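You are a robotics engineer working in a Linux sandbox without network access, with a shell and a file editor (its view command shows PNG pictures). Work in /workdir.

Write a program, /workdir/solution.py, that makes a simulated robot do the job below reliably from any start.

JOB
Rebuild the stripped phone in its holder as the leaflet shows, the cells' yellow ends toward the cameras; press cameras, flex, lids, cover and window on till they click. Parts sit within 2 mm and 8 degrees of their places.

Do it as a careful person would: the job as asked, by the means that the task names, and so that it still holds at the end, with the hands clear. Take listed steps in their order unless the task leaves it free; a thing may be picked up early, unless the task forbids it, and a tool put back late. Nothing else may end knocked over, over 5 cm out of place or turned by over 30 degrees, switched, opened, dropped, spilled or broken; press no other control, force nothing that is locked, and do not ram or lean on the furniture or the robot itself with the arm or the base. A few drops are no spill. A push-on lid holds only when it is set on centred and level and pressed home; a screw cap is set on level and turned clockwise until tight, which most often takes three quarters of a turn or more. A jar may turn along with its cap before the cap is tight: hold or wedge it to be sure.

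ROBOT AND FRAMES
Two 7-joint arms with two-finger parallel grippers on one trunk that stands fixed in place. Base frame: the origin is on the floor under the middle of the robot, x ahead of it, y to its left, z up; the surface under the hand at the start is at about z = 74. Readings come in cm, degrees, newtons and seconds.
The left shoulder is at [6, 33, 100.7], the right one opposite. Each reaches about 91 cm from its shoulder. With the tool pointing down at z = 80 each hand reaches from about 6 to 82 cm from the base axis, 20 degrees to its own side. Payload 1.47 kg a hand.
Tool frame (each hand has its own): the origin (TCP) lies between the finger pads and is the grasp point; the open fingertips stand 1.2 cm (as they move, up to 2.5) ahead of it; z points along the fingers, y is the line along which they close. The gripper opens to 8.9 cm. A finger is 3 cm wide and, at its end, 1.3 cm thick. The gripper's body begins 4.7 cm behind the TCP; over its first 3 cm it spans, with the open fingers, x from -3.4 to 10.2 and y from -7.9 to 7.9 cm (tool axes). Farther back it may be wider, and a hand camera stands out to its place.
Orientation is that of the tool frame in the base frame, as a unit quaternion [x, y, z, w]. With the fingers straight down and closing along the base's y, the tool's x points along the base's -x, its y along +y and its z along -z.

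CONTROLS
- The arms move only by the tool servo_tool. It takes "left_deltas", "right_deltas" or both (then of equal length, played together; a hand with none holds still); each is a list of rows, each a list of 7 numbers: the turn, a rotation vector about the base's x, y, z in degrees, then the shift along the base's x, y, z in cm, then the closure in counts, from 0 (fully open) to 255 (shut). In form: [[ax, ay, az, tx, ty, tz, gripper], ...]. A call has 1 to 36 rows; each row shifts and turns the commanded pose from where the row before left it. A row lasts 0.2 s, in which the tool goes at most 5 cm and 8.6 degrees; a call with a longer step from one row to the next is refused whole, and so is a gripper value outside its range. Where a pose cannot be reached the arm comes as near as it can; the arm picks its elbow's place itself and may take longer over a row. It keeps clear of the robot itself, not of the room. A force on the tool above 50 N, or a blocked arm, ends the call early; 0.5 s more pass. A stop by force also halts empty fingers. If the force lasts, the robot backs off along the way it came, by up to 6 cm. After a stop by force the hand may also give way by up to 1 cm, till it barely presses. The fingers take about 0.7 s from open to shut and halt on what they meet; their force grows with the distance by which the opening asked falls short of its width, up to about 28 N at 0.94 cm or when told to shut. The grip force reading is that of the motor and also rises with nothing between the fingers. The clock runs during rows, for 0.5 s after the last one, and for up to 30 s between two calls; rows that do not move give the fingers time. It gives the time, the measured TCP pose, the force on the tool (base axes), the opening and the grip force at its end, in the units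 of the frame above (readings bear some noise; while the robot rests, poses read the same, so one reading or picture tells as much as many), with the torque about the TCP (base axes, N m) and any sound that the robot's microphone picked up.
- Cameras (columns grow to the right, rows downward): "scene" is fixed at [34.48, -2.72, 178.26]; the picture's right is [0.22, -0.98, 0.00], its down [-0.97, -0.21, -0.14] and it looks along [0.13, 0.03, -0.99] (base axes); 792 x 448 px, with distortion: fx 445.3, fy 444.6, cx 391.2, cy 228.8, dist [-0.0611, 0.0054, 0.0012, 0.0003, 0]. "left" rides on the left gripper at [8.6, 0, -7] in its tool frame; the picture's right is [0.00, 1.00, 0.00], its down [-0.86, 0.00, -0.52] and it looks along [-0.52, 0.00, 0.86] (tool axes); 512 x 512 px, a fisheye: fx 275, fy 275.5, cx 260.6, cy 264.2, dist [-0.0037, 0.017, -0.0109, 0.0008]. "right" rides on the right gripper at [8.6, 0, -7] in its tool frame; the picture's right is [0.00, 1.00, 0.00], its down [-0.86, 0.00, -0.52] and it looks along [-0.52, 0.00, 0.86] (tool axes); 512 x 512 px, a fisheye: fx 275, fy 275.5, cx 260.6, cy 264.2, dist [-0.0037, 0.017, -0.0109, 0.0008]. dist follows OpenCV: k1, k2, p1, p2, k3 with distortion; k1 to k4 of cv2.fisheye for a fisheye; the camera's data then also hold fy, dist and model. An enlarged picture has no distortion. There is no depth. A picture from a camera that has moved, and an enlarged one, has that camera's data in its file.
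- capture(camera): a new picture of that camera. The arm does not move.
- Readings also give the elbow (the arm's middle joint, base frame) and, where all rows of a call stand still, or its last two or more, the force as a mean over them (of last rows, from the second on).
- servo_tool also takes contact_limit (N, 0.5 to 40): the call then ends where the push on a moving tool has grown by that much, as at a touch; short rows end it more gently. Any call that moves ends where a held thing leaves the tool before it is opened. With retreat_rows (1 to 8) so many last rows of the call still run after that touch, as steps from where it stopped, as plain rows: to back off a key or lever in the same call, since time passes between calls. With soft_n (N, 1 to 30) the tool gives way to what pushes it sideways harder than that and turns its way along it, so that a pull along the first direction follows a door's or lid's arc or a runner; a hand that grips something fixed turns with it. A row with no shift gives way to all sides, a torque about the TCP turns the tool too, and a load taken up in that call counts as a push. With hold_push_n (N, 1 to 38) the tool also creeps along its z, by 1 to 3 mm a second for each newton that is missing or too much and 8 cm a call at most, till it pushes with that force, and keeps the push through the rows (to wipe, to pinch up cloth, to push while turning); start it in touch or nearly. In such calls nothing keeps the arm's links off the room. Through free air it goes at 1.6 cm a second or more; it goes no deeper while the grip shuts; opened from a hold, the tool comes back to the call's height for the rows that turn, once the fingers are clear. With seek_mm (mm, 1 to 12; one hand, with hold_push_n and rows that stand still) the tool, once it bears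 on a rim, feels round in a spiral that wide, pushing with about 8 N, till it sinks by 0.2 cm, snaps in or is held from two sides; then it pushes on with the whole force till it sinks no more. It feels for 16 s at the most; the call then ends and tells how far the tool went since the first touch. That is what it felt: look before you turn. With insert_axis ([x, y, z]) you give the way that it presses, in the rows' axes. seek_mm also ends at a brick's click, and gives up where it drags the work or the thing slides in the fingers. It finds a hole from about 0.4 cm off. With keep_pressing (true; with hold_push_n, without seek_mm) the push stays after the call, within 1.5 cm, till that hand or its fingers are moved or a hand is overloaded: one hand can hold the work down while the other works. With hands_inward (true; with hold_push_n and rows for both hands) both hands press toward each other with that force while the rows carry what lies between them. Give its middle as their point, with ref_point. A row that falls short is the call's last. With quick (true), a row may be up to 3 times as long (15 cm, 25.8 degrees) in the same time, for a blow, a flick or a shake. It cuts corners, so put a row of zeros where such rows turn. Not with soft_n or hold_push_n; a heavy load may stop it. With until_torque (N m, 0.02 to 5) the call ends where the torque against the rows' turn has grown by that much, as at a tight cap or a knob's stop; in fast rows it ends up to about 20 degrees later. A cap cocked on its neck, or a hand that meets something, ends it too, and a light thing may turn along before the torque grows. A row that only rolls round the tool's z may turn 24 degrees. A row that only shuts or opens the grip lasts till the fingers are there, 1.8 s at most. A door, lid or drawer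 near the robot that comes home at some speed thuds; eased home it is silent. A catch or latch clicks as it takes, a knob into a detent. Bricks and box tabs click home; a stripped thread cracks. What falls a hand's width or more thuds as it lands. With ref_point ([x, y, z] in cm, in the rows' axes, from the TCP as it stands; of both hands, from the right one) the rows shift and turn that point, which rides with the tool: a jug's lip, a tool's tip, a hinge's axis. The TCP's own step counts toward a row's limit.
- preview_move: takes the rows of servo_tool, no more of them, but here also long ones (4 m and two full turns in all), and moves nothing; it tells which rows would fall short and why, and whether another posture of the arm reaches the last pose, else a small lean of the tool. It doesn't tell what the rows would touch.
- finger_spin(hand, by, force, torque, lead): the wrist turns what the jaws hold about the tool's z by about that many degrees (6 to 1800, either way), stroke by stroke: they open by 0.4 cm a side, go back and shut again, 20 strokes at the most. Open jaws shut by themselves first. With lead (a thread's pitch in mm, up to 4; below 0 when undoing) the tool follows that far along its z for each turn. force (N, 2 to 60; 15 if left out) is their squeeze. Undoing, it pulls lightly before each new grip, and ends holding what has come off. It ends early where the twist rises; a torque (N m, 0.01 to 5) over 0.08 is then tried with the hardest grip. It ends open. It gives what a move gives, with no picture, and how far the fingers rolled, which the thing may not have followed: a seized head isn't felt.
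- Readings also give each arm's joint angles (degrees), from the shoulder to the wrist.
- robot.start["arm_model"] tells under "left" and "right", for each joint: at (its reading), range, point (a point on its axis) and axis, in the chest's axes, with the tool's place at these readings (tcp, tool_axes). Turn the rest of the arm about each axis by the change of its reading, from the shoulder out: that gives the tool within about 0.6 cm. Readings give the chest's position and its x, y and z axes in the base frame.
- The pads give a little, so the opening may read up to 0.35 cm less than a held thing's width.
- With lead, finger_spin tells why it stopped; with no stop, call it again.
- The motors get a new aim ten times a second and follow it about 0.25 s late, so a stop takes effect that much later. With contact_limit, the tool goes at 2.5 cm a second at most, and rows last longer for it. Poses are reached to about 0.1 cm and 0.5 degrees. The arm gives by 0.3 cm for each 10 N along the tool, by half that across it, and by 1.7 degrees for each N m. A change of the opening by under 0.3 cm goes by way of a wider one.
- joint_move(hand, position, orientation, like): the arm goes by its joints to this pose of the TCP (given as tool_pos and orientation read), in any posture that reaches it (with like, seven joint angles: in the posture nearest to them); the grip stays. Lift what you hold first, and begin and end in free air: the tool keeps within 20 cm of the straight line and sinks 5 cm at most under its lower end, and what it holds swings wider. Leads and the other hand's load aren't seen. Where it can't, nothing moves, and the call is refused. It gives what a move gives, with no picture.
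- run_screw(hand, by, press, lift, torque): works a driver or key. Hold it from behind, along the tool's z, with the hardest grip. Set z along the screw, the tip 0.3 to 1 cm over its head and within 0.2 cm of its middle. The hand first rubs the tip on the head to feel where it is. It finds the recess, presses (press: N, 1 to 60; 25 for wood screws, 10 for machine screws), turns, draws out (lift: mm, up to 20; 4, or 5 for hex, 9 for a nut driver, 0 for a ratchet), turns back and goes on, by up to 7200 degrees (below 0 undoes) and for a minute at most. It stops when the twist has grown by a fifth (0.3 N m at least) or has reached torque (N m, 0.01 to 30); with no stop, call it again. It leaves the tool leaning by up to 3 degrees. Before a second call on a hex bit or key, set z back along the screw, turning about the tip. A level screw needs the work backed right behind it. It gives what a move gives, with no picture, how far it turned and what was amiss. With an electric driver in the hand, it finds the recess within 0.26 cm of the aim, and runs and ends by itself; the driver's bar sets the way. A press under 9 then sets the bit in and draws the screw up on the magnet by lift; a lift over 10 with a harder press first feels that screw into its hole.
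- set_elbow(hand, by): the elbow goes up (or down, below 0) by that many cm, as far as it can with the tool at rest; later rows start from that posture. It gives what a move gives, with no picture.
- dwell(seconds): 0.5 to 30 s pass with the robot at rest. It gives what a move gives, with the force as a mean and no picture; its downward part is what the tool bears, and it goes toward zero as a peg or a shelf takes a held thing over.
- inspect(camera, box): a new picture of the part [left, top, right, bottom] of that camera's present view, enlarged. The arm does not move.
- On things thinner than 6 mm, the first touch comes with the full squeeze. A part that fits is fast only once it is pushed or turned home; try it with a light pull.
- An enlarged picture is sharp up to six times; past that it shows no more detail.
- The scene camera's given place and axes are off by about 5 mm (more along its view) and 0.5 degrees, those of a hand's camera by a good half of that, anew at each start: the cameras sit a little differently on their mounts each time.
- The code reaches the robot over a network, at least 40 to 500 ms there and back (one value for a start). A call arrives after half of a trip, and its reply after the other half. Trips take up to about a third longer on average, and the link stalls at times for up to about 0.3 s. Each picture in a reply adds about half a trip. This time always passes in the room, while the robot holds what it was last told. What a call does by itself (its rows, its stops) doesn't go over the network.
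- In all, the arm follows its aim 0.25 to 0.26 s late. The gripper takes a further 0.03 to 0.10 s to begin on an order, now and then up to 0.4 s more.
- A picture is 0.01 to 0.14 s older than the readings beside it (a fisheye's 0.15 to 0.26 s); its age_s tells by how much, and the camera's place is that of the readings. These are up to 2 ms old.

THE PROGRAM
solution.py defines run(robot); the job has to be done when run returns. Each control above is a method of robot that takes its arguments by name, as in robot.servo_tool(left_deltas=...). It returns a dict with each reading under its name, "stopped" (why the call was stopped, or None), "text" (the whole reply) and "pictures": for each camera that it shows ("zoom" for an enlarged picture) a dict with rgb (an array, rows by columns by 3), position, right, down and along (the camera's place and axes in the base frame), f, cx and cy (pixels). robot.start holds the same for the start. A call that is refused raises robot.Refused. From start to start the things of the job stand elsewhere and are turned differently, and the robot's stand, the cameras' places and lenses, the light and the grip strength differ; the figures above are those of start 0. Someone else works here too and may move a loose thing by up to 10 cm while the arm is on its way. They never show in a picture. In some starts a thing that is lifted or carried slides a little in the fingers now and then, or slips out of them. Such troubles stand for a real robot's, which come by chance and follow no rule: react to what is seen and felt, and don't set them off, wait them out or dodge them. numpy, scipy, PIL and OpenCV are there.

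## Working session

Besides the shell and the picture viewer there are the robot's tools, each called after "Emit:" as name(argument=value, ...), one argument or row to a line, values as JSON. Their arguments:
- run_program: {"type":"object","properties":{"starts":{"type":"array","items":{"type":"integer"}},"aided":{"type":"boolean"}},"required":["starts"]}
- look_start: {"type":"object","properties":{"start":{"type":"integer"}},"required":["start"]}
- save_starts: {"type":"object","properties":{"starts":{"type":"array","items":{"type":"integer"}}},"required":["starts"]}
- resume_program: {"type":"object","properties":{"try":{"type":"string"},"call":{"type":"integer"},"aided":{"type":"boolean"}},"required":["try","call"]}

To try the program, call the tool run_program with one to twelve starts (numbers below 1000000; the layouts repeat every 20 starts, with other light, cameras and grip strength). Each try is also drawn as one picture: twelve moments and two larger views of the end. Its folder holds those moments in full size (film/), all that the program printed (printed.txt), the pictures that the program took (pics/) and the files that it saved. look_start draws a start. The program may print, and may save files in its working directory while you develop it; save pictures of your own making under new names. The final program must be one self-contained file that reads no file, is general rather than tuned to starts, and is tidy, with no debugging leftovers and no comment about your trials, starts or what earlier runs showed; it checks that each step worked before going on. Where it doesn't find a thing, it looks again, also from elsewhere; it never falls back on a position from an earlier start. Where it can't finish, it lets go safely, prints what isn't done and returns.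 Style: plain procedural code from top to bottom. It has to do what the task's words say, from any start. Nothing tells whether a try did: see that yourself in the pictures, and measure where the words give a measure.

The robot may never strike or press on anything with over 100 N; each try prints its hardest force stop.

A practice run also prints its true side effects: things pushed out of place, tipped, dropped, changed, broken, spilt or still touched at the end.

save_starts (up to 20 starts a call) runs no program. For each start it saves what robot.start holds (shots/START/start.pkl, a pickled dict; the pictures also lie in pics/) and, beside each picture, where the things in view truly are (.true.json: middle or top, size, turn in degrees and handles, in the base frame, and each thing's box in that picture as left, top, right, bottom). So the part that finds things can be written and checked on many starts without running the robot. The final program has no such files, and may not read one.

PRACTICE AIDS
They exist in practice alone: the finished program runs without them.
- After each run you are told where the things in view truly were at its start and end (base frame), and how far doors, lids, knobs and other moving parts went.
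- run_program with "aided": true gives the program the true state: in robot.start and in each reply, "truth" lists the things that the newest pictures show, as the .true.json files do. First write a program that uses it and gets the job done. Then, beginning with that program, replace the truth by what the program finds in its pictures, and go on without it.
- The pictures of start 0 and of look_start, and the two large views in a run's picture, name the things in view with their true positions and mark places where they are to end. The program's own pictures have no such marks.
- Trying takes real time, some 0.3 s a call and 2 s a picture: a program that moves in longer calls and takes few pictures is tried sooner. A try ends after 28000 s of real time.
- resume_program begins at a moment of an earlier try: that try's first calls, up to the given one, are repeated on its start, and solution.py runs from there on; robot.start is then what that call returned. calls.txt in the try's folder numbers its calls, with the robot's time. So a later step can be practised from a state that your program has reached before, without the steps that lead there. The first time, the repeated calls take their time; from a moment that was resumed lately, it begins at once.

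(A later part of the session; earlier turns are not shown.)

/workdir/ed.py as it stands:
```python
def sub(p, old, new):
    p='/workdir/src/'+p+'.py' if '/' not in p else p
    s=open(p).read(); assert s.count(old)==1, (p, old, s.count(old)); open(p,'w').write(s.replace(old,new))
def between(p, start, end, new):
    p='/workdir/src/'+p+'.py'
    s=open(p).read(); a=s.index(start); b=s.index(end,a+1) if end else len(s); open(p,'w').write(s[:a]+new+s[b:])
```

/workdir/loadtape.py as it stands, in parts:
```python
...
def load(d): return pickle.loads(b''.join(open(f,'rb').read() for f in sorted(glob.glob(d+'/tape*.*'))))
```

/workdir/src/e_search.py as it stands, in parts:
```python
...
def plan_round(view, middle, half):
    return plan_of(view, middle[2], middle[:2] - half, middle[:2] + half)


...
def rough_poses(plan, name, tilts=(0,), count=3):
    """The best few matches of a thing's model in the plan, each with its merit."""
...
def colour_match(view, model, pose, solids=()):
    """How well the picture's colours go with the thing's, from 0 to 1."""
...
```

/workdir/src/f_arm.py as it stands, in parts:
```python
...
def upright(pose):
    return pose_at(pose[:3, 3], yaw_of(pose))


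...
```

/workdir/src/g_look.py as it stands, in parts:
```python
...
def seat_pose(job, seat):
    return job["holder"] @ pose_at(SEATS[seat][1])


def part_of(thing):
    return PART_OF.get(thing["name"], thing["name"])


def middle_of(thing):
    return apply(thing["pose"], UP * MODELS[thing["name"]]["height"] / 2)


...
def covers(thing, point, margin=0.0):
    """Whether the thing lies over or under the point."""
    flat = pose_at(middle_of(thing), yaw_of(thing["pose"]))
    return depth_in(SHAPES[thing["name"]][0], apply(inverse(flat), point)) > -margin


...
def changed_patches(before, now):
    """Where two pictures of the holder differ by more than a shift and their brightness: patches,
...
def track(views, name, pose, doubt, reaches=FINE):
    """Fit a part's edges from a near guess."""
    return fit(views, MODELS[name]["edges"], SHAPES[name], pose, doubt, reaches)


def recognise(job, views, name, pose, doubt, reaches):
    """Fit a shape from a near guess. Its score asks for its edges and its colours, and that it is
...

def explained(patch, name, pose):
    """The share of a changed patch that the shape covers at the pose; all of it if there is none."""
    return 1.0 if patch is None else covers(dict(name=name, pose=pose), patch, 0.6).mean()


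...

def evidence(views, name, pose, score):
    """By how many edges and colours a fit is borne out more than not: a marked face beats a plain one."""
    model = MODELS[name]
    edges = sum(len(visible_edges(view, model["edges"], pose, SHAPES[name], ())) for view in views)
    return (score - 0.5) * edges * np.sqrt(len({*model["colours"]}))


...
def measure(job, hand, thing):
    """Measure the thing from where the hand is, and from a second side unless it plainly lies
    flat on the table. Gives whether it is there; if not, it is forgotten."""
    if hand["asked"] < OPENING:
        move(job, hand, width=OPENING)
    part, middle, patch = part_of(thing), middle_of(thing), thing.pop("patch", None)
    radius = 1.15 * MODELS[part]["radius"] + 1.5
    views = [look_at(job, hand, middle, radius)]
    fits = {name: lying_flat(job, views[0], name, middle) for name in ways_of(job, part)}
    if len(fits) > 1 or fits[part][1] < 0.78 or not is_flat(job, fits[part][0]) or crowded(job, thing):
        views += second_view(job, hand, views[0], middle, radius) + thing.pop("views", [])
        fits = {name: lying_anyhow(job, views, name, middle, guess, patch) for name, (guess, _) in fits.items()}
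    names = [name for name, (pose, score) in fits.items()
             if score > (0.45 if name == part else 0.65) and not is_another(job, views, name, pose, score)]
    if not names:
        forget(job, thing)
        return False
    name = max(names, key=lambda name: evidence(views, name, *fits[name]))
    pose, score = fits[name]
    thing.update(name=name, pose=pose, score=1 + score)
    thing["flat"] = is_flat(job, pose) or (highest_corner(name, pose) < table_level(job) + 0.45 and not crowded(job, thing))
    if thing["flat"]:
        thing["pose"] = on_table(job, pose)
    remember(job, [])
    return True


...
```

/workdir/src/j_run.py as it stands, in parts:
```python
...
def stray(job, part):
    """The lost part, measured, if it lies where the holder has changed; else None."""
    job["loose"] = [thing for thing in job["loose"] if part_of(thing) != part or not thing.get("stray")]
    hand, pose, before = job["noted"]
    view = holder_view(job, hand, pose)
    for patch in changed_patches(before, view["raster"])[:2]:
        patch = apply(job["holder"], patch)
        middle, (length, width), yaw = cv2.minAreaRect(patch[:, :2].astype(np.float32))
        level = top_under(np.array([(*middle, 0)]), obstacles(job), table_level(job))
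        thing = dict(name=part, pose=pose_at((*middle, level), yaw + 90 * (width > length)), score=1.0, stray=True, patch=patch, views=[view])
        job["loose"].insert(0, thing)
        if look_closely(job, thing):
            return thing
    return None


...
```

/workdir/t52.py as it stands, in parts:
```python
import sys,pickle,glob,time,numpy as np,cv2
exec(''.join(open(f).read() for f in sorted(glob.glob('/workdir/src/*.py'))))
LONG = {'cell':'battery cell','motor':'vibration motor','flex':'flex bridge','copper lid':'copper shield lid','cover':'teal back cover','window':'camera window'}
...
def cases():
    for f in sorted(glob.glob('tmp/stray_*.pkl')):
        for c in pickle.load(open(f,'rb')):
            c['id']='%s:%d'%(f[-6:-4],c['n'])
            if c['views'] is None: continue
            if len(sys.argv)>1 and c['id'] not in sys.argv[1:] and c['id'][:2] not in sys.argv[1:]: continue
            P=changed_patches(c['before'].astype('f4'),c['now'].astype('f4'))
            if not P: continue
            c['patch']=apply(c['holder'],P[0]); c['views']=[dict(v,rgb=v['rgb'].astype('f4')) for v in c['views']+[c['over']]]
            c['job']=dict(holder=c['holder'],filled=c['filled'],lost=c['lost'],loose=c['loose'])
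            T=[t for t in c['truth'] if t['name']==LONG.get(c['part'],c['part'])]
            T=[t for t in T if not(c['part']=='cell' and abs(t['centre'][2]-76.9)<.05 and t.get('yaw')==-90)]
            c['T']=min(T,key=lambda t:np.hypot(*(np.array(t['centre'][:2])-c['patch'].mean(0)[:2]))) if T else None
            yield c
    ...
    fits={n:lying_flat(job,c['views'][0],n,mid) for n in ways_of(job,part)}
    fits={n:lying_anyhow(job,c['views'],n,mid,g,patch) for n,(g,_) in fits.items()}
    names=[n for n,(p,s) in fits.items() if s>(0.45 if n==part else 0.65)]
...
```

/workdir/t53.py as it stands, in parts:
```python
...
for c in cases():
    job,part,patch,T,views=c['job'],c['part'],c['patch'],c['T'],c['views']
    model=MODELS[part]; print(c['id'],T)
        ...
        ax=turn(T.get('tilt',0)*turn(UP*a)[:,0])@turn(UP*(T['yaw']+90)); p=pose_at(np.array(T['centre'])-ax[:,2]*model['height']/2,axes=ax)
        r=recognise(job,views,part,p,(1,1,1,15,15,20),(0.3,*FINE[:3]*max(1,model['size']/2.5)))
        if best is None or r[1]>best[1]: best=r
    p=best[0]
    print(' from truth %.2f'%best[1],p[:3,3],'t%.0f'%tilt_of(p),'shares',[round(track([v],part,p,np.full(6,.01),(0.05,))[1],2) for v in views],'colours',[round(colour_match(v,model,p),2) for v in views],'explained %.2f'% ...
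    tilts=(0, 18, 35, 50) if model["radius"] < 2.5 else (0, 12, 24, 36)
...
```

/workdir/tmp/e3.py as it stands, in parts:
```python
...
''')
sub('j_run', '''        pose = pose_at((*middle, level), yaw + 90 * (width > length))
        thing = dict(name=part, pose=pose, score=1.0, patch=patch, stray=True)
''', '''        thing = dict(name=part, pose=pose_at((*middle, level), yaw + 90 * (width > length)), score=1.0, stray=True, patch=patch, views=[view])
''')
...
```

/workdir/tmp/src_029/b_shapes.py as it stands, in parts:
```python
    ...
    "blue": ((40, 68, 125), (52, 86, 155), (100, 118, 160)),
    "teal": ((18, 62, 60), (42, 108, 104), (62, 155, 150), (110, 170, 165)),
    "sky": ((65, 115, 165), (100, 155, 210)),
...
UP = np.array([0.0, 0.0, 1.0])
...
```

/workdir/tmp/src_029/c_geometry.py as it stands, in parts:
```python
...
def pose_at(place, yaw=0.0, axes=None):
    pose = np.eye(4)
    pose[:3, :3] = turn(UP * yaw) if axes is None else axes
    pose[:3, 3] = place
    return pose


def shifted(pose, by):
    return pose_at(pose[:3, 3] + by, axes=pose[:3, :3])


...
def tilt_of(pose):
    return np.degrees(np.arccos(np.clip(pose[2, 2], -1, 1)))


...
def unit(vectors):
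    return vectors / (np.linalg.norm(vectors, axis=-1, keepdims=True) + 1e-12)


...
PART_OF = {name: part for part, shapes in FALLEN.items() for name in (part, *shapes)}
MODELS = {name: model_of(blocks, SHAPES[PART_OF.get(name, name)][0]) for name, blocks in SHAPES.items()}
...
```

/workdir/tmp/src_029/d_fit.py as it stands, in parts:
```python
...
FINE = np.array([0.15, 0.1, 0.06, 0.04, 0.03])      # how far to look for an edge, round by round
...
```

```bash
cd /workdir && cat > tmp/e1.py <<'EOF'
from ed import *
sub('b_shapes','''"teal": ((18, 62, 60), (42, 108, 104), (62, 155, 150), (110, 170, 165)),''','''"teal": ((18, 62, 60), (42, 108, 104), (62, 155, 150), (110, 170, 165), (83, 116, 109), (49, 98, 95)),''')
between('g_look','def explained(','def evidence(','''def explained(change, name, pose):
    """The share of a changed patch that the shape covers at the pose; all of it if there is none."""
    return covers(dict(name=name, pose=pose), change["patch"], 0.6).mean() if change else 1.0


def lying_anyhow(job, views, name, middle, guess, change):
    """The best fit of the shape at any height and tilt, in views from different sides. The view in
    which a change was seen only suggests poses."""
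    model = MODELS[name]
    reaches, doubt = FINE[:3] * max(1, model["size"] / 2.5), (1, 1, 1, 15, 15, 20)
    tilts = (0, 18, 35, 50) if model["radius"] < 2.5 else (0, 12, 24, 36) if PART_OF[name] in job["lost"] else (0, 12)
    fits = [recognise(job, views, name, guess, doubt, (0.3, *reaches))]
    for view in views + ([change] if change else []):
        rough = rough_poses(plan_round(view, middle + UP * 0.4, model["radius"] + 1.5), name, tilts, count=6)
        for _, match in sorted(rough, key=lambda match: -match[0] * explained(change, name, match[1]))[:2]:
            for pose in [track([view], name, match, doubt, reaches)[0]] + [match] * (view is change):
                sight = unit(view["pose"][:3, 3] - pose[:3, 3])
                starts = [shifted(pose, sight * along) for along in np.arange(-2.1, 2.2, 0.3)]
                pose = max(starts, key=lambda start: track(views, name, start, np.full(6, 0.01), (0.15,))[1])
                fits.append(recognise(job, views, name, pose, doubt, (0.25, *reaches)))
    fits = [(pose, score * min(1.0, 1.4 * explained(change, name, pose))) for pose, score in fits]
    return max(fits, key=lambda found: found[1])


''')
sub('g_look','''part, middle, patch = part_of(thing), middle_of(thing), thing.pop("patch", None)''','''part, middle, change = part_of(thing), middle_of(thing), thing.pop("change", None)''')
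sub('g_look',''' + thing.pop("views", [])''','')
sub('g_look','''lying_anyhow(job, views, name, middle, guess, patch) for''','''lying_anyhow(job, views, name, middle, guess, change) for''')
sub('j_run','''        thing = dict(name=part, pose=pose_at((*middle, level), yaw + 90 * (width > length)), score=1.0, stray=True, patch=patch, views=[view])
''','''        pose = pose_at((*middle, level), yaw + 90 * (width > length))
        thing = dict(name=part, pose=pose, score=1.0, stray=True, change=dict(view, patch=patch))
''')
s=open('t52.py').read()
s=s.replace("for v in c['views']+[c['over']]]","for v in c['views']]; c['change']=dict(c['over'],rgb=c['over']['rgb'].astype('f4'),patch=c['patch'])").replace("n,mid,g,patch)","n,mid,g,c['change'])")
open('t52.py','w').write(s)
EOF
PYTHONPATH=. python3 tmp/e1.py && export OMP_NUM_THREADS=1 && (python3 t52.py 61 63 67 > tmp/a.txt & python3 t52.py 68 70 74 > tmp/b.txt; wait; cat tmp/a.txt tmp/b.txt)
```

```text
61:101 cell up 0.80 down 0.79 side 0.52 -> cell err [ 0.  -0.  -0.1] t22 | T ([1.1, 6.2, -1.6], 21) 21s
61:580 zoom camera up 0.97 down 0.97 side 0.73 -> zoom camera err [ 0.1 -0.   0. ] t0 | T ([5.6, -0.8, 0.9], 0) 17s
61:715 loudspeaker up 0.88 down 0.44 end 0.54 side 0.51 -> loudspeaker err [ 0.  -0.   0.1] t1 | T ([0.7, -1.4, 0.8], 0) 25s
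61:900 copper lid up 0.72 down 0.50 end 0.40 side 0.50 -> copper lid err [ 0.  0. -0.] t2 | T ([2.9, -4.4, -1.2], 0) 15s
63:120 cell up 0.45 down 0.53 side 0.42 | T ([21.7, 24.5, -2.3], 0) 8s
63:156 cell up 0.41 down 0.46 side 0.34 | T ([0.5, 1.4, 0.8], 0) 8s
63:316 cell up 0.73 down 0.67 side 0.30 -> cell err [ 0.  -0.1 -0. ] t0 | T ([0.5, 1.4, 0.8], 0) 8s
67:150 cell up 0.84 down 0.82 side 0.35 -> cell err [ 0.1 -0.1 -0. ] t0 | T ([-4.3, -1.4, 0.5], 0) 8s
67:328 usb board up 0.86 down 0.84 end 0.56 side 0.44 -> usb board err [ 0.1 -0.   0.1] t2 | T ([-2.9, -1.6, 0.8], 0) 16s
67:350 usb board up 0.83 down 0.41 end 0.42 side 0.26 -> usb board err [ 0.1 -0.1  0.1] t2 | T ([-2.9, -1.7, 0.8], 0) 22s
67:407 usb board up 0.82 down 0.92 end 0.44 side 0.03 -> usb board err [ 0.1 -0.   0. ] t1 | T ([-5.8, 0.7, 0.5], 0) 20s
67:958 cover up 0.52 down 0.41 -> cover err [0.2 0.3 0.8] t31 | T ([-2.2, -4.6, -0.5], 34) 23s
67:997 cover up 0.82 down 0.37 -> cover err [ 0. -0.  0.] t34 | T ([-2.1, -4.6, -0.5], 34) 12s
67:1037 cover up 0.44 down 0.41 | T ([-2.1, -4.6, -0.5], 34) 12s
67:1057 cover up 0.48 down 0.37 -> cover err [0.1 0.5 0.9] t31 | T ([-2.0, -4.6, -0.5], 34) 11s
67:1078 cover up 0.82 down 0.36 -> cover err [ 0.1 -0.1  0. ] t34 | T ([-2.0, -4.6, -0.5], 34) 11s
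67:1118 cover up 0.40 down 0.38 | T ([-1.9, -4.6, -0.5], 34) 11s
67:1138 cover up 0.75 down 0.33 -> cover err [ 0.1 -0.1 -0. ] t34 | T ([-1.9, -4.6, -0.5], 34) 11s
67:1180 cover up 0.56 down 0.34 -> cover err [0.1 0.  0.1] t33 | T ([-1.9, -4.6, -0.5], 34) 11s
67:1200 cover up 0.83 down 0.39 -> cover err [-0. -0. -0.] t34 | T ([-1.8, -4.6, -0.5], 34) 11s
67:1254 cover up 0.82 down 0.36 -> cover err [-0.  -0.1 -0. ] t34 | T ([-1.8, -4.6, -0.5], 34) 11s
68:156 front camera up 0.90 down 0.89 side 0.75 -> front camera err [-0.   0.1  0.1] t0 | T ([0.9, -0.3, 0.8], 0) 19s
68:505 motor up 0.83 down 0.83 side 0.56 -> motor err [0.  0.  0.1] t1 | T ([-5.2, 2.0, 0.3], 0) 14s
68:916 window up 0.90 down 0.86 side 0.32 -> window err [0.  0.1 0. ] t1 | T ([0.2, -0.6, 1.2], 0) 15s
70:183 front camera up 0.94 down 0.93 side 0.68 -> front camera err [ 0.1 -0.   0. ] t0 | T ([2.8, 0.1, 0.3], 0) 16s
70:332 main board up 0.25 down 0.20 | T ([10.4, 2.0, -2.3], 0) 10s
70:353 main board up 0.09 down 0.19 | T ([10.3, 1.9, -2.3], 0) 6s
70:377 main board up 0.62 down 0.39 -> main board err [ 0. -0.  0.] t0 | T ([10.1, 1.8, -2.3], 0) 6s
70:544 motor up 0.97 down 0.97 side 0.33 -> motor err [ 0.1 -0.1  0. ] t1 | T ([-3.5, -2.0, 0.8], 0) 8s
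70:691 speaker lid up 0.40 down 0.19 end 0.16 side 0.05 | T ([-8.4, -0.7, -1.6], 130) 11s
70:717 other place
70:755 speaker lid up 0.23 down 0.57 end 0.56 side 0.32 | T ([-8.4, -0.7, -1.6], 130) 13s
70:1040 window up 0.86 down 0.87 side 0.32 -> window err [ 0.1 -0.1  0. ] t1 | T ([-1.2, -2.4, 1.2], 0) 15s
74:96 cell up 0.51 down 0.43 side 0.23 -> cell err [-0.1  0.   0.1] t9 | T ([3.5, -0.7, 0.5], 0) 21s
74:239 earpiece up 0.84 down 0.85 end 0.63 side 0.60 -> earpiece err [-0.1 -0.  -0. ] t13 | T ([3.0, 1.7, 0.4], 14) 22s
74:456 zoom camera up 0.50 down 0.81 side 0.54 -> zoom camera upside down err [ 0.1 -0.  -0.1] t0 | T ([3.2, 0.9, 0.6], 180) 16s
74:767 loudspeaker up 0.84 down 0.63 end 0.27 side 0.43 -> loudspeaker err [-0.  -0.1 -0. ] t1 | T ([-6.1, -4.2, -1.1], 0) 12s
```

```bash
cd /workdir && export OMP_NUM_THREADS=1 && sed -i "s/explained(patch,/explained(c['change'],/g; s/c\['T'\],c\['views'\]/c['T'],c['views']+[c['change']]/; s/r=recognise(job,views,/r=recognise(job,views[:-1],/" t53.py && python3 t53.py 63:156 70:332 70:691 74:96
```

```text
63:156 {'name': 'battery cell', 'centre': [49.0, -3.5, 77.4], 'size': [2.4, 5.4, 0.6], 'yaw': -75.0, 'tilt': 0, 'foot_top_z': [77.1, 77.7]}
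mid [49.11 -3.95 77.48]
 from truth 0.84 [48.97 -3.67 77.01] t1 shares [np.float64(0.83), np.float64(0.84), np.float64(0.52)] colours [np.float64(0.8), np.float64(0.74), np.float64(0.54)] explained 0.99
   ['0.71 e0.93 y11 t12', '0.66 e0.85 y11 t36', '0.49 e0.73 y-169 t36', '0.47 e0.97 y32 t12', '0.42 e0.70 y-11 t12', '0.39 e0.75 y85 t24']
   ['0.59 e0.89 y21 t24', '0.51 e0.57 y0 t24', '0.43 e0.97 y32 t36', '0.42 e0.64 y32 t36', '0.38 e0.68 y-148 t36', '0.38 e0.53 y95 t12']
   ['0.58 e0.96 y11 t24', '0.39 e0.66 y0 t24', '0.31 e0.93 y11 t36', '0.30 e0.73 y-11 t0', '0.27 e0.43 y95 t24', '0.26 e0.94 y32 t24']
70:332 {'name': 'main board', 'centre': [53.9, -8.1, 74.3], 'size': [3.2, 2.6, 0.6], 'yaw': -39.0, 'tilt': 0, 'foot_top_z': [74.0, 74.5]}
mid [51.09 -8.42 75.33]
 from truth 0.75 [53.98 -8.14 74.11] t0 shares [np.float64(0.56), np.float64(0.91), np.float64(0.31)] colours [np.float64(0.72), np.float64(0.79), np.float64(0.6)] explained 0.00
   ['0.56 e0.00 y69 t35', '0.36 e1.00 y153 t35', '0.33 e1.00 y-138 t50', '0.31 e0.00 y46 t18', '0.26 e1.00 y-61 t35', '0.25 e0.01 y153 t35']
   ['0.67 e0.00 y38 t35', '0.52 e0.88 y54 t35', '0.41 e0.62 y77 t50', '0.32 e1.00 y-92 t50', '0.30 e1.00 y-176 t50', '0.27 e0.00 y123 t50']
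   ['0.82 e1.00 y54 t18', '0.40 e1.00 y77 t50', '0.40 e0.35 y-46 t50', '0.39 e0.00 y-115 t50', '0.38 e0.39 y100 t18', '0.36 e1.00 y-161 t50']
70:691 {'name': 'speaker lid', 'centre': [35.1, -10.8, 75.0], 'size': [1.7, 2.2, 0.4], 'yaw': -90.0, 'tilt': 130, 'foot_top_z': [74.0, 76.0]}
mid [ 35.94 -11.39  75.25]
 from truth 0.00 [ 34.99 -11.07  74.84] t129 shares [np.float64(0.38), np.float64(0.57), np.float64(0.29)] colours [0.0, 0.0, 0.0] explained 1.00
   ['0.54 e1.00 y34 t50', '0.50 e0.97 y11 t35', '0.47 e0.01 y146 t50', '0.45 e1.00 y56 t50', '0.44 e0.92 y34 t50', '0.44 e0.91 y22 t35']
   ['0.65 e1.00 y79 t50', '0.51 e0.04 y0 t35', '0.50 e1.00 y79 t50', '0.49 e0.62 y79 t50', '0.48 e1.00 y0 t35', '0.48 e1.00 y0 t35']
   ['0.54 e0.33 y22 t50', '0.53 e0.60 y34 t50', '0.52 e0.98 y0 t50', '0.49 e1.00 y158 t50', '0.46 e1.00 y22 t50', '0.44 e1.00 y169 t50']
74:96 {'name': 'battery cell', 'centre': [42.0, -0.7, 77.1], 'size': [2.4, 5.4, 0.6], 'yaw': -95.0, 'tilt': 0, 'foot_top_z': [76.8, 77.4]}
mid [41.78 -0.94 77.1 ]
 from truth 0.76 [41.85 -0.76 76.77] t1 shares [np.float64(0.83), np.float64(0.73), np.float64(0.66)] colours [np.float64(0.88), np.float64(0.75), np.float64(0.91)] explained 1.00
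   ['0.73 e0.99 y0 t0', '0.60 e0.82 y0 t24', '0.57 e0.90 y11 t24', '0.52 e0.54 y-21 t24', '0.44 e0.62 y32 t36', '0.40 e0.40 y-95 t24']
   ['0.60 e1.00 y0 t36', '0.42 e0.54 y0 t36', '0.42 e0.51 y-85 t12', '0.40 e0.29 y-95 t36', '0.39 e0.54 y-85 t24', '0.39 e0.86 y-11 t36']
   ['0.75 e0.97 y0 t12', '0.60 e0.94 y0 t36', '0.50 e0.79 y0 t24', '0.50 e0.68 y-21 t36', '0.47 e0.48 y-85 t36', '0.42 e0.34 y95 t24']
```

View /workdir/tmp/m.png

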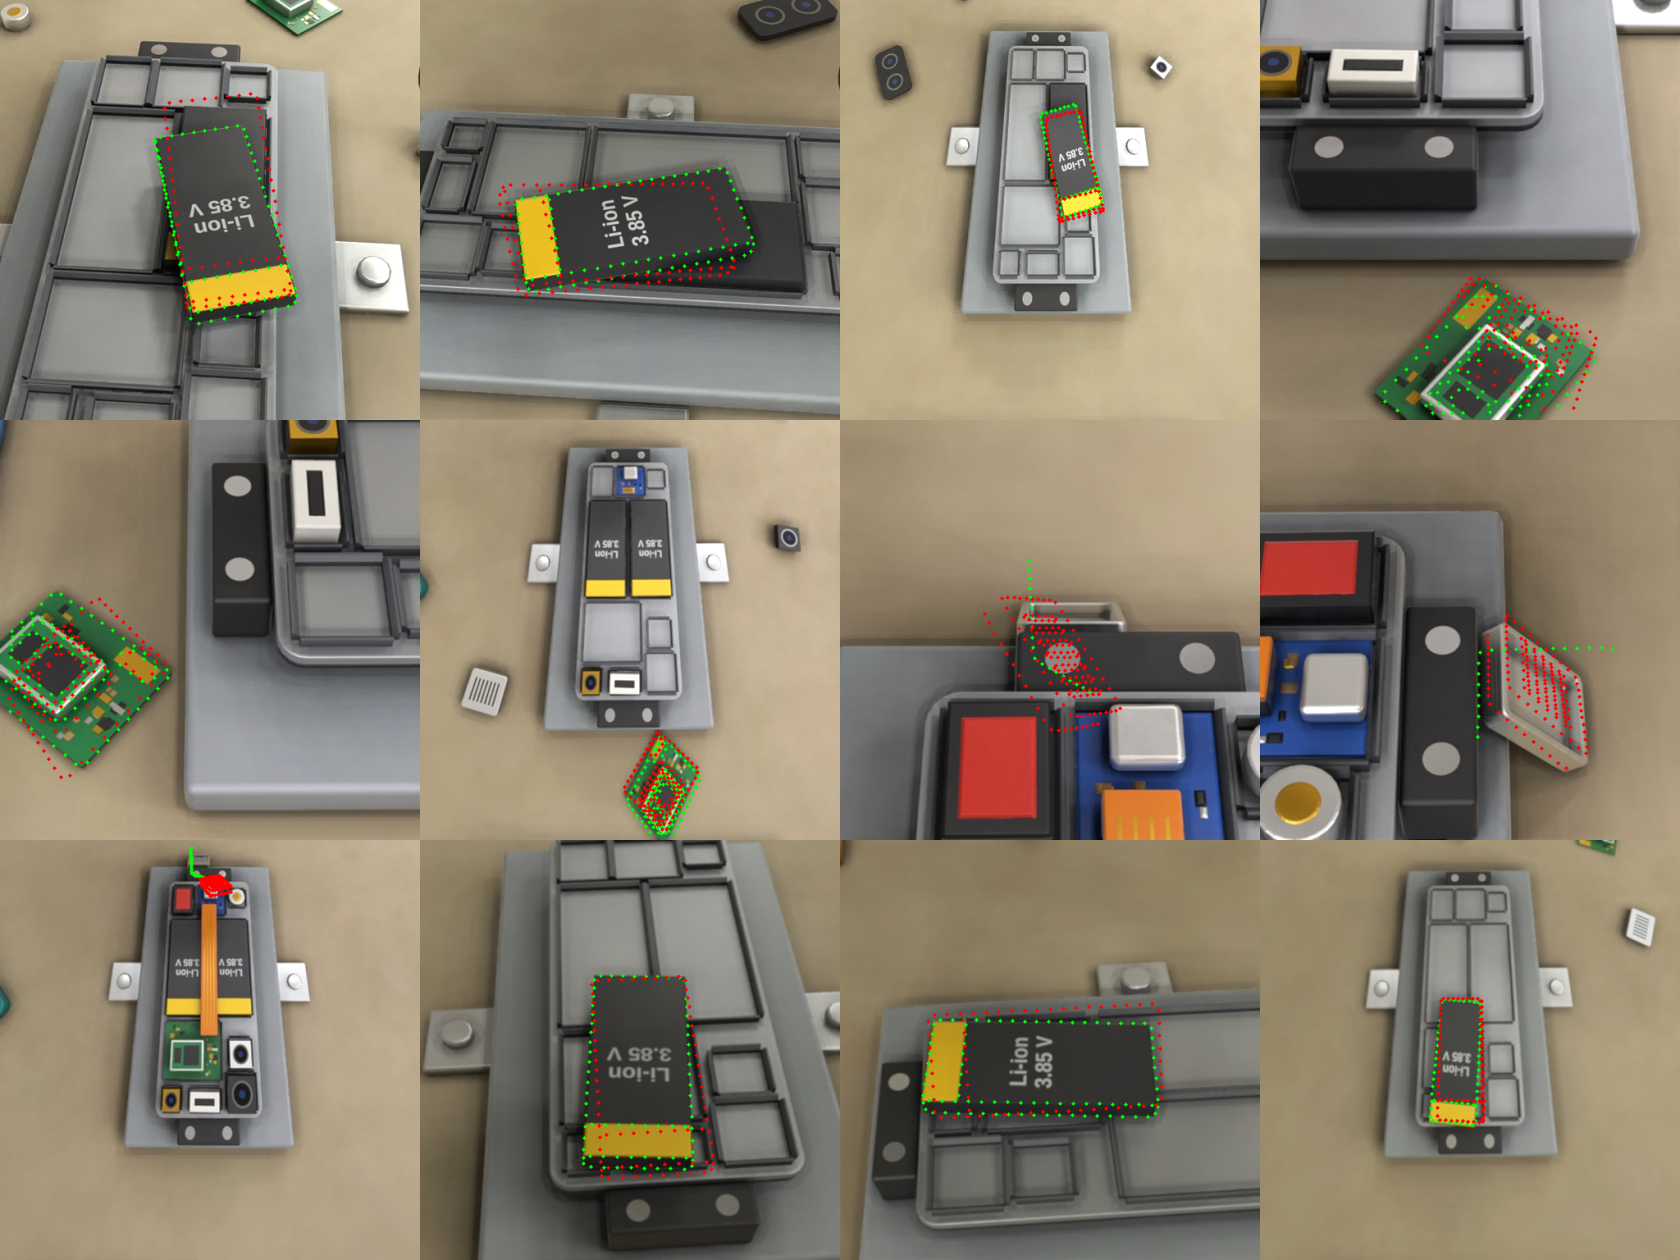

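```bash
cd /workdir && cat > tmp/e1.py <<'EOF'
from ed import *
between('g_look','def lying_anyhow(','def evidence(','''def along_sight(views, name, pose, eye):
    """The pose moved toward the eye or away from it, to where the views bear it out best."""
    starts = [shifted(pose, unit(eye - pose[:3, 3]) * along) for along in np.arange(-2.1, 2.2, 0.3)]
    return max(starts, key=lambda start: track(views, name, start, np.full(6, 0.01), (0.15,))[1])


def lying_anyhow(job, views, name, middle, guess, change):
    """The best fit of the shape at any height and tilt, in views from different sides. The view in
    which a change was seen only suggests poses."""
    model = MODELS[name]
    reaches, doubt = FINE[:3] * max(1, model["size"] / 2.5), (1, 1, 1, 15, 15, 20)
    tilts = (0, 18, 35, 50) if model["radius"] < 2.5 else (0, 12, 24, 36) if PART_OF[name] in job["lost"] else (0, 12)
    fits = [recognise(job, views, name, guess, doubt, (0.3, *reaches))]
    for view in views + ([change] if change else []):
        rough = rough_poses(plan_round(view, middle + UP * 0.4, model["radius"] + 1.5), name, tilts, count=6)
        matches = [pose for _, pose in sorted(rough, key=lambda match: -match[0] * explained(change, name, match[1]))[:2]]
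        poses = [track([view], name, pose, doubt, reaches)[0] for pose in matches]
        if change and matches:
            poses += [matches[0], track([view], name, upright(matches[0]), (1, 1, 1, 1, 1, 20), (0.4, 0.3, *reaches))[0]]
        fits += [recognise(job, views, name, along_sight(views, name, pose, view["pose"][:3, 3]), doubt, (0.25, *reaches)) for pose in poses]
    fits = [(pose, score * min(1.0, 1.4 * explained(change, name, pose))) for pose, score in fits]
    return max(fits, key=lambda found: found[1])


''')
EOF
PYTHONPATH=. python3 tmp/e1.py && export OMP_NUM_THREADS=1 && (python3 t52.py 61 63 67 > tmp/a.txt & python3 t52.py 68 70 74 > tmp/b.txt; wait; cat tmp/a.txt tmp/b.txt | cut -c1-150)
```

```text
61:101 cell up 0.80 down 0.79 side 0.43 -> cell err [ 0.  -0.  -0.1] t22 | T ([1.1, 6.2, -1.6], 21) 11s
61:580 zoom camera up 0.97 down 0.97 side 0.73 -> zoom camera err [ 0.1 -0.   0. ] t0 | T ([5.6, -0.8, 0.9], 0) 12s
61:715 loudspeaker up 0.88 down 0.56 end 0.58 side 0.54 -> loudspeaker err [ 0.  -0.   0.1] t1 | T ([0.7, -1.4, 0.8], 0) 16s
61:900 copper lid up 0.72 down 0.52 end 0.52 side 0.50 -> copper lid err [ 0.  0. -0.] t2 | T ([2.9, -4.4, -1.2], 0) 14s
63:120 cell up 0.48 down 0.58 side 0.50 -> cell err [-21.5 -23.3   4.3] t5 | T ([21.7, 24.5, -2.3], 0) 12s
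63:156 cell up 0.84 down 0.50 side 0.34 -> cell err [-0.  -0.2 -0.1] t1 | T ([0.5, 1.4, 0.8], 0) 12s
63:316 cell up 0.73 down 0.71 side 0.30 -> cell err [ 0.  -0.1 -0. ] t0 | T ([0.5, 1.4, 0.8], 0) 12s
67:150 cell up 0.84 down 0.82 side 0.35 -> cell err [ 0.1 -0.1 -0. ] t0 | T ([-4.3, -1.4, 0.5], 0) 13s
67:328 usb board up 0.86 down 0.85 end 0.58 side 0.56 -> usb board err [ 0.1 -0.   0.1] t2 | T ([-2.9, -1.6, 0.8], 0) 16s
67:350 usb board up 0.83 down 0.81 end 0.42 side 0.26 -> usb board err [ 0.1 -0.1  0.1] t2 | T ([-2.9, -1.7, 0.8], 0) 18s
67:407 usb board up 0.83 down 0.93 end 0.44 side 0.51 -> usb board err [ 0.1 -0.  -0. ] t3 | T ([-5.8, 0.7, 0.5], 0) 18s
67:958 cover up 0.52 down 0.41 -> cover err [0.2 0.3 0.8] t31 | T ([-2.2, -4.6, -0.5], 34) 19s
67:997 cover up 0.82 down 0.37 -> cover err [ 0. -0.  0.] t34 | T ([-2.1, -4.6, -0.5], 34) 17s
67:1037 cover up 0.44 down 0.41 | T ([-2.1, -4.6, -0.5], 34) 15s
67:1057 cover up 0.48 down 0.37 -> cover err [0.1 0.5 0.9] t31 | T ([-2.0, -4.6, -0.5], 34) 16s
67:1078 cover up 0.82 down 0.36 -> cover err [ 0.1 -0.1  0. ] t34 | T ([-2.0, -4.6, -0.5], 34) 16s
67:1118 cover up 0.40 down 0.38 | T ([-1.9, -4.6, -0.5], 34) 15s
67:1138 cover up 0.75 down 0.33 -> cover err [ 0.1 -0.1 -0. ] t34 | T ([-1.9, -4.6, -0.5], 34) 16s
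67:1180 cover up 0.56 down 0.34 -> cover err [0.1 0.  0.1] t33 | T ([-1.9, -4.6, -0.5], 34) 16s
67:1200 cover up 0.83 down 0.39 -> cover err [-0. -0. -0.] t34 | T ([-1.8, -4.6, -0.5], 34) 16s
67:1254 cover up 0.82 down 0.36 -> cover err [-0.  -0.1 -0. ] t34 | T ([-1.8, -4.6, -0.5], 34) 15s
68:156 front camera up 0.90 down 0.89 side 0.75 -> front camera err [-0.   0.1  0.1] t0 | T ([0.9, -0.3, 0.8], 0) 11s
68:505 motor up 0.83 down 0.83 side 0.60 -> motor err [0.  0.  0.1] t1 | T ([-5.2, 2.0, 0.3], 0) 10s
68:916 window up 0.90 down 0.86 side 0.32 -> window err [0.  0.1 0. ] t1 | T ([0.2, -0.6, 1.2], 0) 11s
70:183 front camera up 0.94 down 0.93 side 0.71 -> front camera err [ 0.1 -0.   0. ] t0 | T ([2.8, 0.1, 0.3], 0) 11s
70:332 main board up 0.25 down 0.20 | T ([10.4, 2.0, -2.3], 0) 9s
70:353 main board up 0.16 down 0.19 | T ([10.3, 1.9, -2.3], 0) 9s
70:377 main board up 0.62 down 0.39 -> main board err [ 0. -0.  0.] t0 | T ([10.1, 1.8, -2.3], 0) 10s
70:544 motor up 0.97 down 0.97 side 0.62 -> motor err [ 0.1 -0.1  0. ] t1 | T ([-3.5, -2.0, 0.8], 0) 11s
70:691 speaker lid up 0.40 down 0.24 end 0.25 side 0.07 | T ([-8.4, -0.7, -1.6], 130) 17s
70:717 other place
70:755 speaker lid up 0.23 down 0.57 end 0.56 side 0.32 | T ([-8.4, -0.7, -1.6], 130) 17s
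70:1040 window up 0.86 down 0.87 side 0.40 -> window err [ 0.1 -0.1  0. ] t1 | T ([-1.2, -2.4, 1.2], 0) 14s
74:96 cell up 0.76 down 0.75 side 0.21 -> cell err [-0.2 -0.1 -0.1] t1 | T ([3.5, -0.7, 0.5], 0) 13s
74:239 earpiece up 0.84 down 0.85 end 0.65 side 0.60 -> earpiece err [-0.1 -0.  -0. ] t13 | T ([3.0, 1.7, 0.4], 14) 16s
74:456 zoom camera up 0.50 down 0.81 side 0.54 -> zoom camera upside down err [ 0.1 -0.  -0.1] t0 | T ([3.2, 0.9, 0.6], 180) 15s
74:767 loudspeaker up 0.84 down 0.73 end 0.31 side 0.44 -> loudspeaker err [-0.  -0.1 -0. ] t1 | T ([-6.1, -4.2, -1.1], 0) 19s
```

```bash
cd /workdir && cat > tmp/e1.py <<'EOF'
from ed import *
sub('g_look','''    fits = [(pose, score * min(1.0, 1.4 * explained(change, name, pose))) for pose, score in fits]
    return max(fits, key=lambda found: found[1])
''','''    best, score = max(fits, key=lambda found: found[1])
    if score < 0.7:
        starts = [best @ pose_at(UP * way * model["height"]) for way in (-1, -0.5, 0.5)]
        fits += [recognise(job, views, name, start, doubt, (0.4, 0.3, *reaches)) for start in starts]
    fits = [(pose, score * min(1.0, 1.4 * explained(change, name, pose))) for pose, score in fits]
    return max(fits, key=lambda found: found[1])
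''')
EOF
PYTHONPATH=. python3 tmp/e1.py && export OMP_NUM_THREADS=1 && (python3 t52.py 67:958 67:1037 67:1057 67:1118 67:1180 > tmp/a.txt & python3 t52.py 63:120 70:691 70:755 > tmp/b.txt;python3 t53.py 63:120 67:1037 67:1118; wait; cat tmp/a.txt tmp/b.txt | cut -c1-150)
```

```text
63:120 {'name': 'battery cell', 'centre': [70.2, 19.6, 74.3], 'size': [2.4, 5.4, 0.6], 'yaw': 175.0, 'tilt': 0, 'foot_top_z': [74.0, 74.5]}
mid [49.75 -3.58 77.48]
 from truth 0.00 [70.05 19.45 74.02] t0 shares [0.0, 0.0, 0.0] colours [0.0, 0.0, 0.0] explained 0.00
   ['0.80 e1.00 y0 t12', '0.76 e1.00 y0 t36', '0.63 e1.00 y180 t36', '0.48 e1.00 y95 t36', '0.44 e1.00 y32 t36', '0.39 e1.00 y-95 t36']
   ['0.58 e0.84 y11 t24', '0.50 e0.99 y159 t36', '0.42 e1.00 y-32 t36', '0.38 e0.79 y180 t12', '0.38 e1.00 y95 t12', '0.37 e1.00 y159 t36']
   ['0.69 e1.00 y0 t36', '0.53 e1.00 y-169 t36', '0.34 e1.00 y85 t36', '0.33 e1.00 y169 t36', '0.33 e1.00 y-85 t36', '0.29 e1.00 y11 t36']
67:1037 {'name': 'teal back cover', 'centre': [36.4, -14.7, 76.1], 'size': [5.9, 12.8, 1.0], 'yaw': -101.0, 'tilt': 34, 'foot_top_z': [74.0, 78.1]}
mid [ 37.09 -12.97  77.29]
 from truth 0.76 [ 36.46 -14.53  75.63] t34 shares [np.float64(0.69), np.float64(0.86), np.float64(0.76)] colours [np.float64(0.85), np.float64(0.93), np.float64(0.87)] explained 1.00
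   ['0.44 e1.00 y9 t36', '0.43 e0.93 y0 t24', '0.36 e0.93 y9 t36', '0.35 e0.76 y-4 t24', '0.31 e0.87 y166 t36', '0.29 e1.00 y-9 t12']
   ['0.43 e0.92 y27 t36', '0.40 e0.74 y40 t36', '0.37 e0.84 y-45 t36', '0.32 e0.77 y-45 t36', '0.30 e0.43 y86 t36', '0.29 e0.99 y4 t36']
   ['0.58 e1.00 y-13 t36', '0.44 e1.00 y0 t36', '0.43 e0.92 y0 t36', '0.42 e0.97 y0 t36', '0.40 e0.92 y4 t24', '0.33 e0.86 y5 t12']
67:1118 {'name': 'teal back cover', 'centre': [36.6, -14.7, 76.1], 'size': [5.9, 12.8, 1.0], 'yaw': -101.0, 'tilt': 34, 'foot_top_z': [74.0, 78.1]}
mid [ 37.17 -12.92  77.29]
 from truth 0.81 [ 36.76 -14.52  75.71] t34 shares [np.float64(0.8), np.float64(0.85), np.float64(0.61)] colours [np.float64(0.82), np.float64(0.91), np.float64(0.85)] explained 1.00
   ['0.45 e1.00 y9 t36', '0.44 e0.92 y0 t24', '0.38 e0.75 y-4 t24', '0.37 e0.95 y9 t36', '0.32 e0.86 y-9 t36', '0.30 e0.60 y-9 t36']
   ['0.41 e0.92 y27 t36', '0.37 e0.84 y-45 t36', '0.36 e0.72 y40 t36', '0.30 e0.80 y-45 t36', '0.28 e0.98 y4 t36', '0.28 e0.40 y86 t36']
   ['0.55 e1.00 y-13 t36', '0.44 e0.91 y0 t36', '0.43 e1.00 y-4 t36', '0.39 e0.97 y4 t36', '0.39 e0.91 y4 t24', '0.32 e0.88 y9 t24']
67:958 cover up 0.52 down 0.41 -> cover err [0.2 0.3 0.8] t31 | T ([-2.2, -4.6, -0.5], 34) 22s
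67:1037 cover up 0.46 down 0.42 -> cover err [ 0.2 -0.1  0.8] t34 | T ([-2.1, -4.6, -0.5], 34) 21s
67:1057 cover up 0.50 down 0.38 -> cover err [0.3 0.5 0.9] t31 | T ([-2.0, -4.6, -0.5], 34) 20s
67:1118 cover up 0.47 down 0.38 -> cover err [ 0.1  0.1 -0.4] t24 | T ([-1.9, -4.6, -0.5], 34) 20s
67:1180 cover up 0.80 down 0.37 -> cover err [ 0.1 -0.   0.1] t34 | T ([-1.9, -4.6, -0.5], 34) 18s
63:120 cell up 0.48 down 0.62 side 0.50 -> cell err [-21.5 -23.3   4.3] t5 | T ([21.7, 24.5, -2.3], 0) 15s
70:691 speaker lid up 0.40 down 0.30 end 0.25 side 0.15 | T ([-8.4, -0.7, -1.6], 130) 22s
70:755 speaker lid up 0.30 down 0.57 end 0.56 side 0.32 | T ([-8.4, -0.7, -1.6], 130) 22s
```

View /workdir/tmp/m.png

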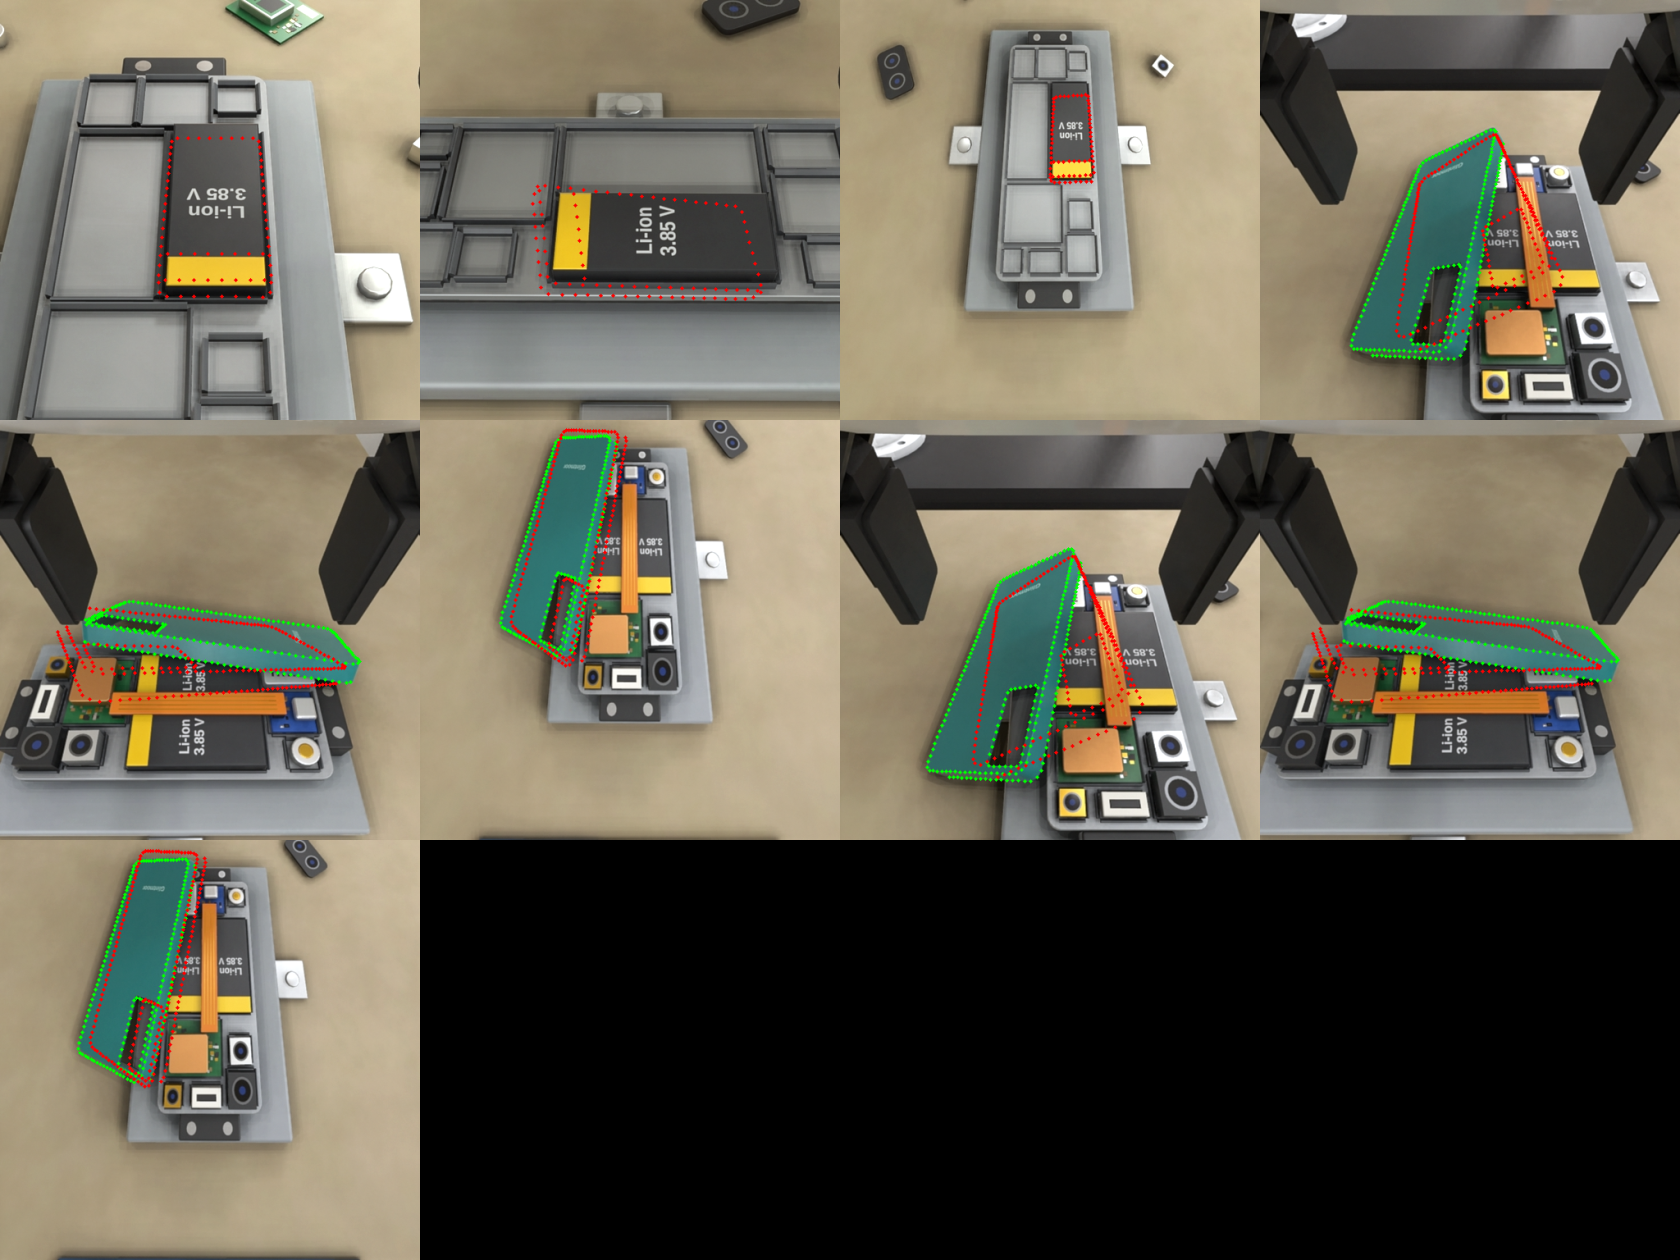

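```bash
cd /workdir && cat > t56.py <<'EOF'
from t52 import *
for c in cases():
    job,part,views=c['job'],c['part'],c['views']; print(c['id'],len(c['patch']),job['filled'])
    p=seat_pose(job,'left cell'); model=MODELS[part]
    reaches, doubt = FINE[:3] * max(1, model["size"] / 2.5), (1, 1, 1, 15, 15, 20)
    q,s=recognise(job,views,part,p,doubt,(0.25,*reaches)); print(s,(q-p)[:3,3],tilt_of(q),explained(c['change'],part,q),[colour_match(v,model,q) for v in views],track(views,part,q,doubt)[1])
    for view in views+[c['change']]:
        m=sorted(rough_poses(plan_round(view,np.array([49.75,-3.58,77.88]),model['radius']+1.5),part,(0,12,24,36),count=6),key=lambda m:-m[0])[0][1]
        l=track([view], part, upright(m), (1, 1, 1, 1, 1, 20), (0.4, 0.3, *reaches))[0]; a=along_sight(views,part,l,view['pose'][:3,3])
        r=recognise(job,views,part,a,doubt,(0.25,*reaches))
        print((m-p)[:3,3],(l-p)[:3,3],(a-p)[:3,3],(r[0]-p)[:3,3],r[1])
EOF
python3 t56.py 63:120
```

```text
63:120 513 ['left cell']
0.4368544829697208 [-0.09  0.03  0.1 ] 2.1589407393912157 1.0 [np.float64(0.7736705306300596), np.float64(0.7483242845916803)] 0.7276326463192264
[ 0.68 -0.07  0.69] [ 1.07 -0.11  1.58] [ 1.07 -0.11  1.58] [ 1.15 -0.13  1.7 ] 0.48440927387139643
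[0.39 0.69 0.73] [0.44 1.43 1.8 ] [0.44 1.26 1.55] [0.53 1.26 1.58] 0.27043707943576695
[ 0.48 -0.    0.78] [ 0.18 -0.06  1.29] [ 0.15 -0.01  0.39] [-0.09  0.03  0.1 ] 0.43683043976650937
```

```bash
cd /workdir && cat > t57.py <<'EOF'
import sys,pickle,glob,time,numpy as np,cv2
exec(''.join(open(f).read() for f in sorted(glob.glob('/workdir/src/*.py'))))
ims=[]
for f in sorted(glob.glob('tmp/stray_*.pkl')):
  for c in pickle.load(open(f,'rb')):
    b,n=c['before'].astype('f4'),c['now'].astype('f4')
    P=changed_patches(b,n)
    print(f[-6:-4],c['n'],c['part'],[(len(p),p.mean(0)[:2].round(1).tolist()) for p in P],np.median(b/(n+1),(0,1)).round(2))
    if f[-6:-4]=='63' and c['n'] in(120,156): ims+=[b,n]; print(b[190,133],n[190,133])
cv2.imwrite('tmp/m.png',np.hstack(ims).clip(0,255).astype('u1')[...,::-1])
EOF
python3 t57.py
```

```text
61 101 cell [(1578, [0.4, 4.4])] [0.96 0.96 0.96]Traceback (most recent call last):
  File "/workdir/t57.py", line 8, in <module>
    print(f[-6:-4],c['n'],c['part'],[(len(p),p.mean(0)[:2].round(1).tolist()) for p in P],np.median(b/(n+1),(0,1)).round(2))
                          ~^^^^^^^^
KeyError: 'part'
```

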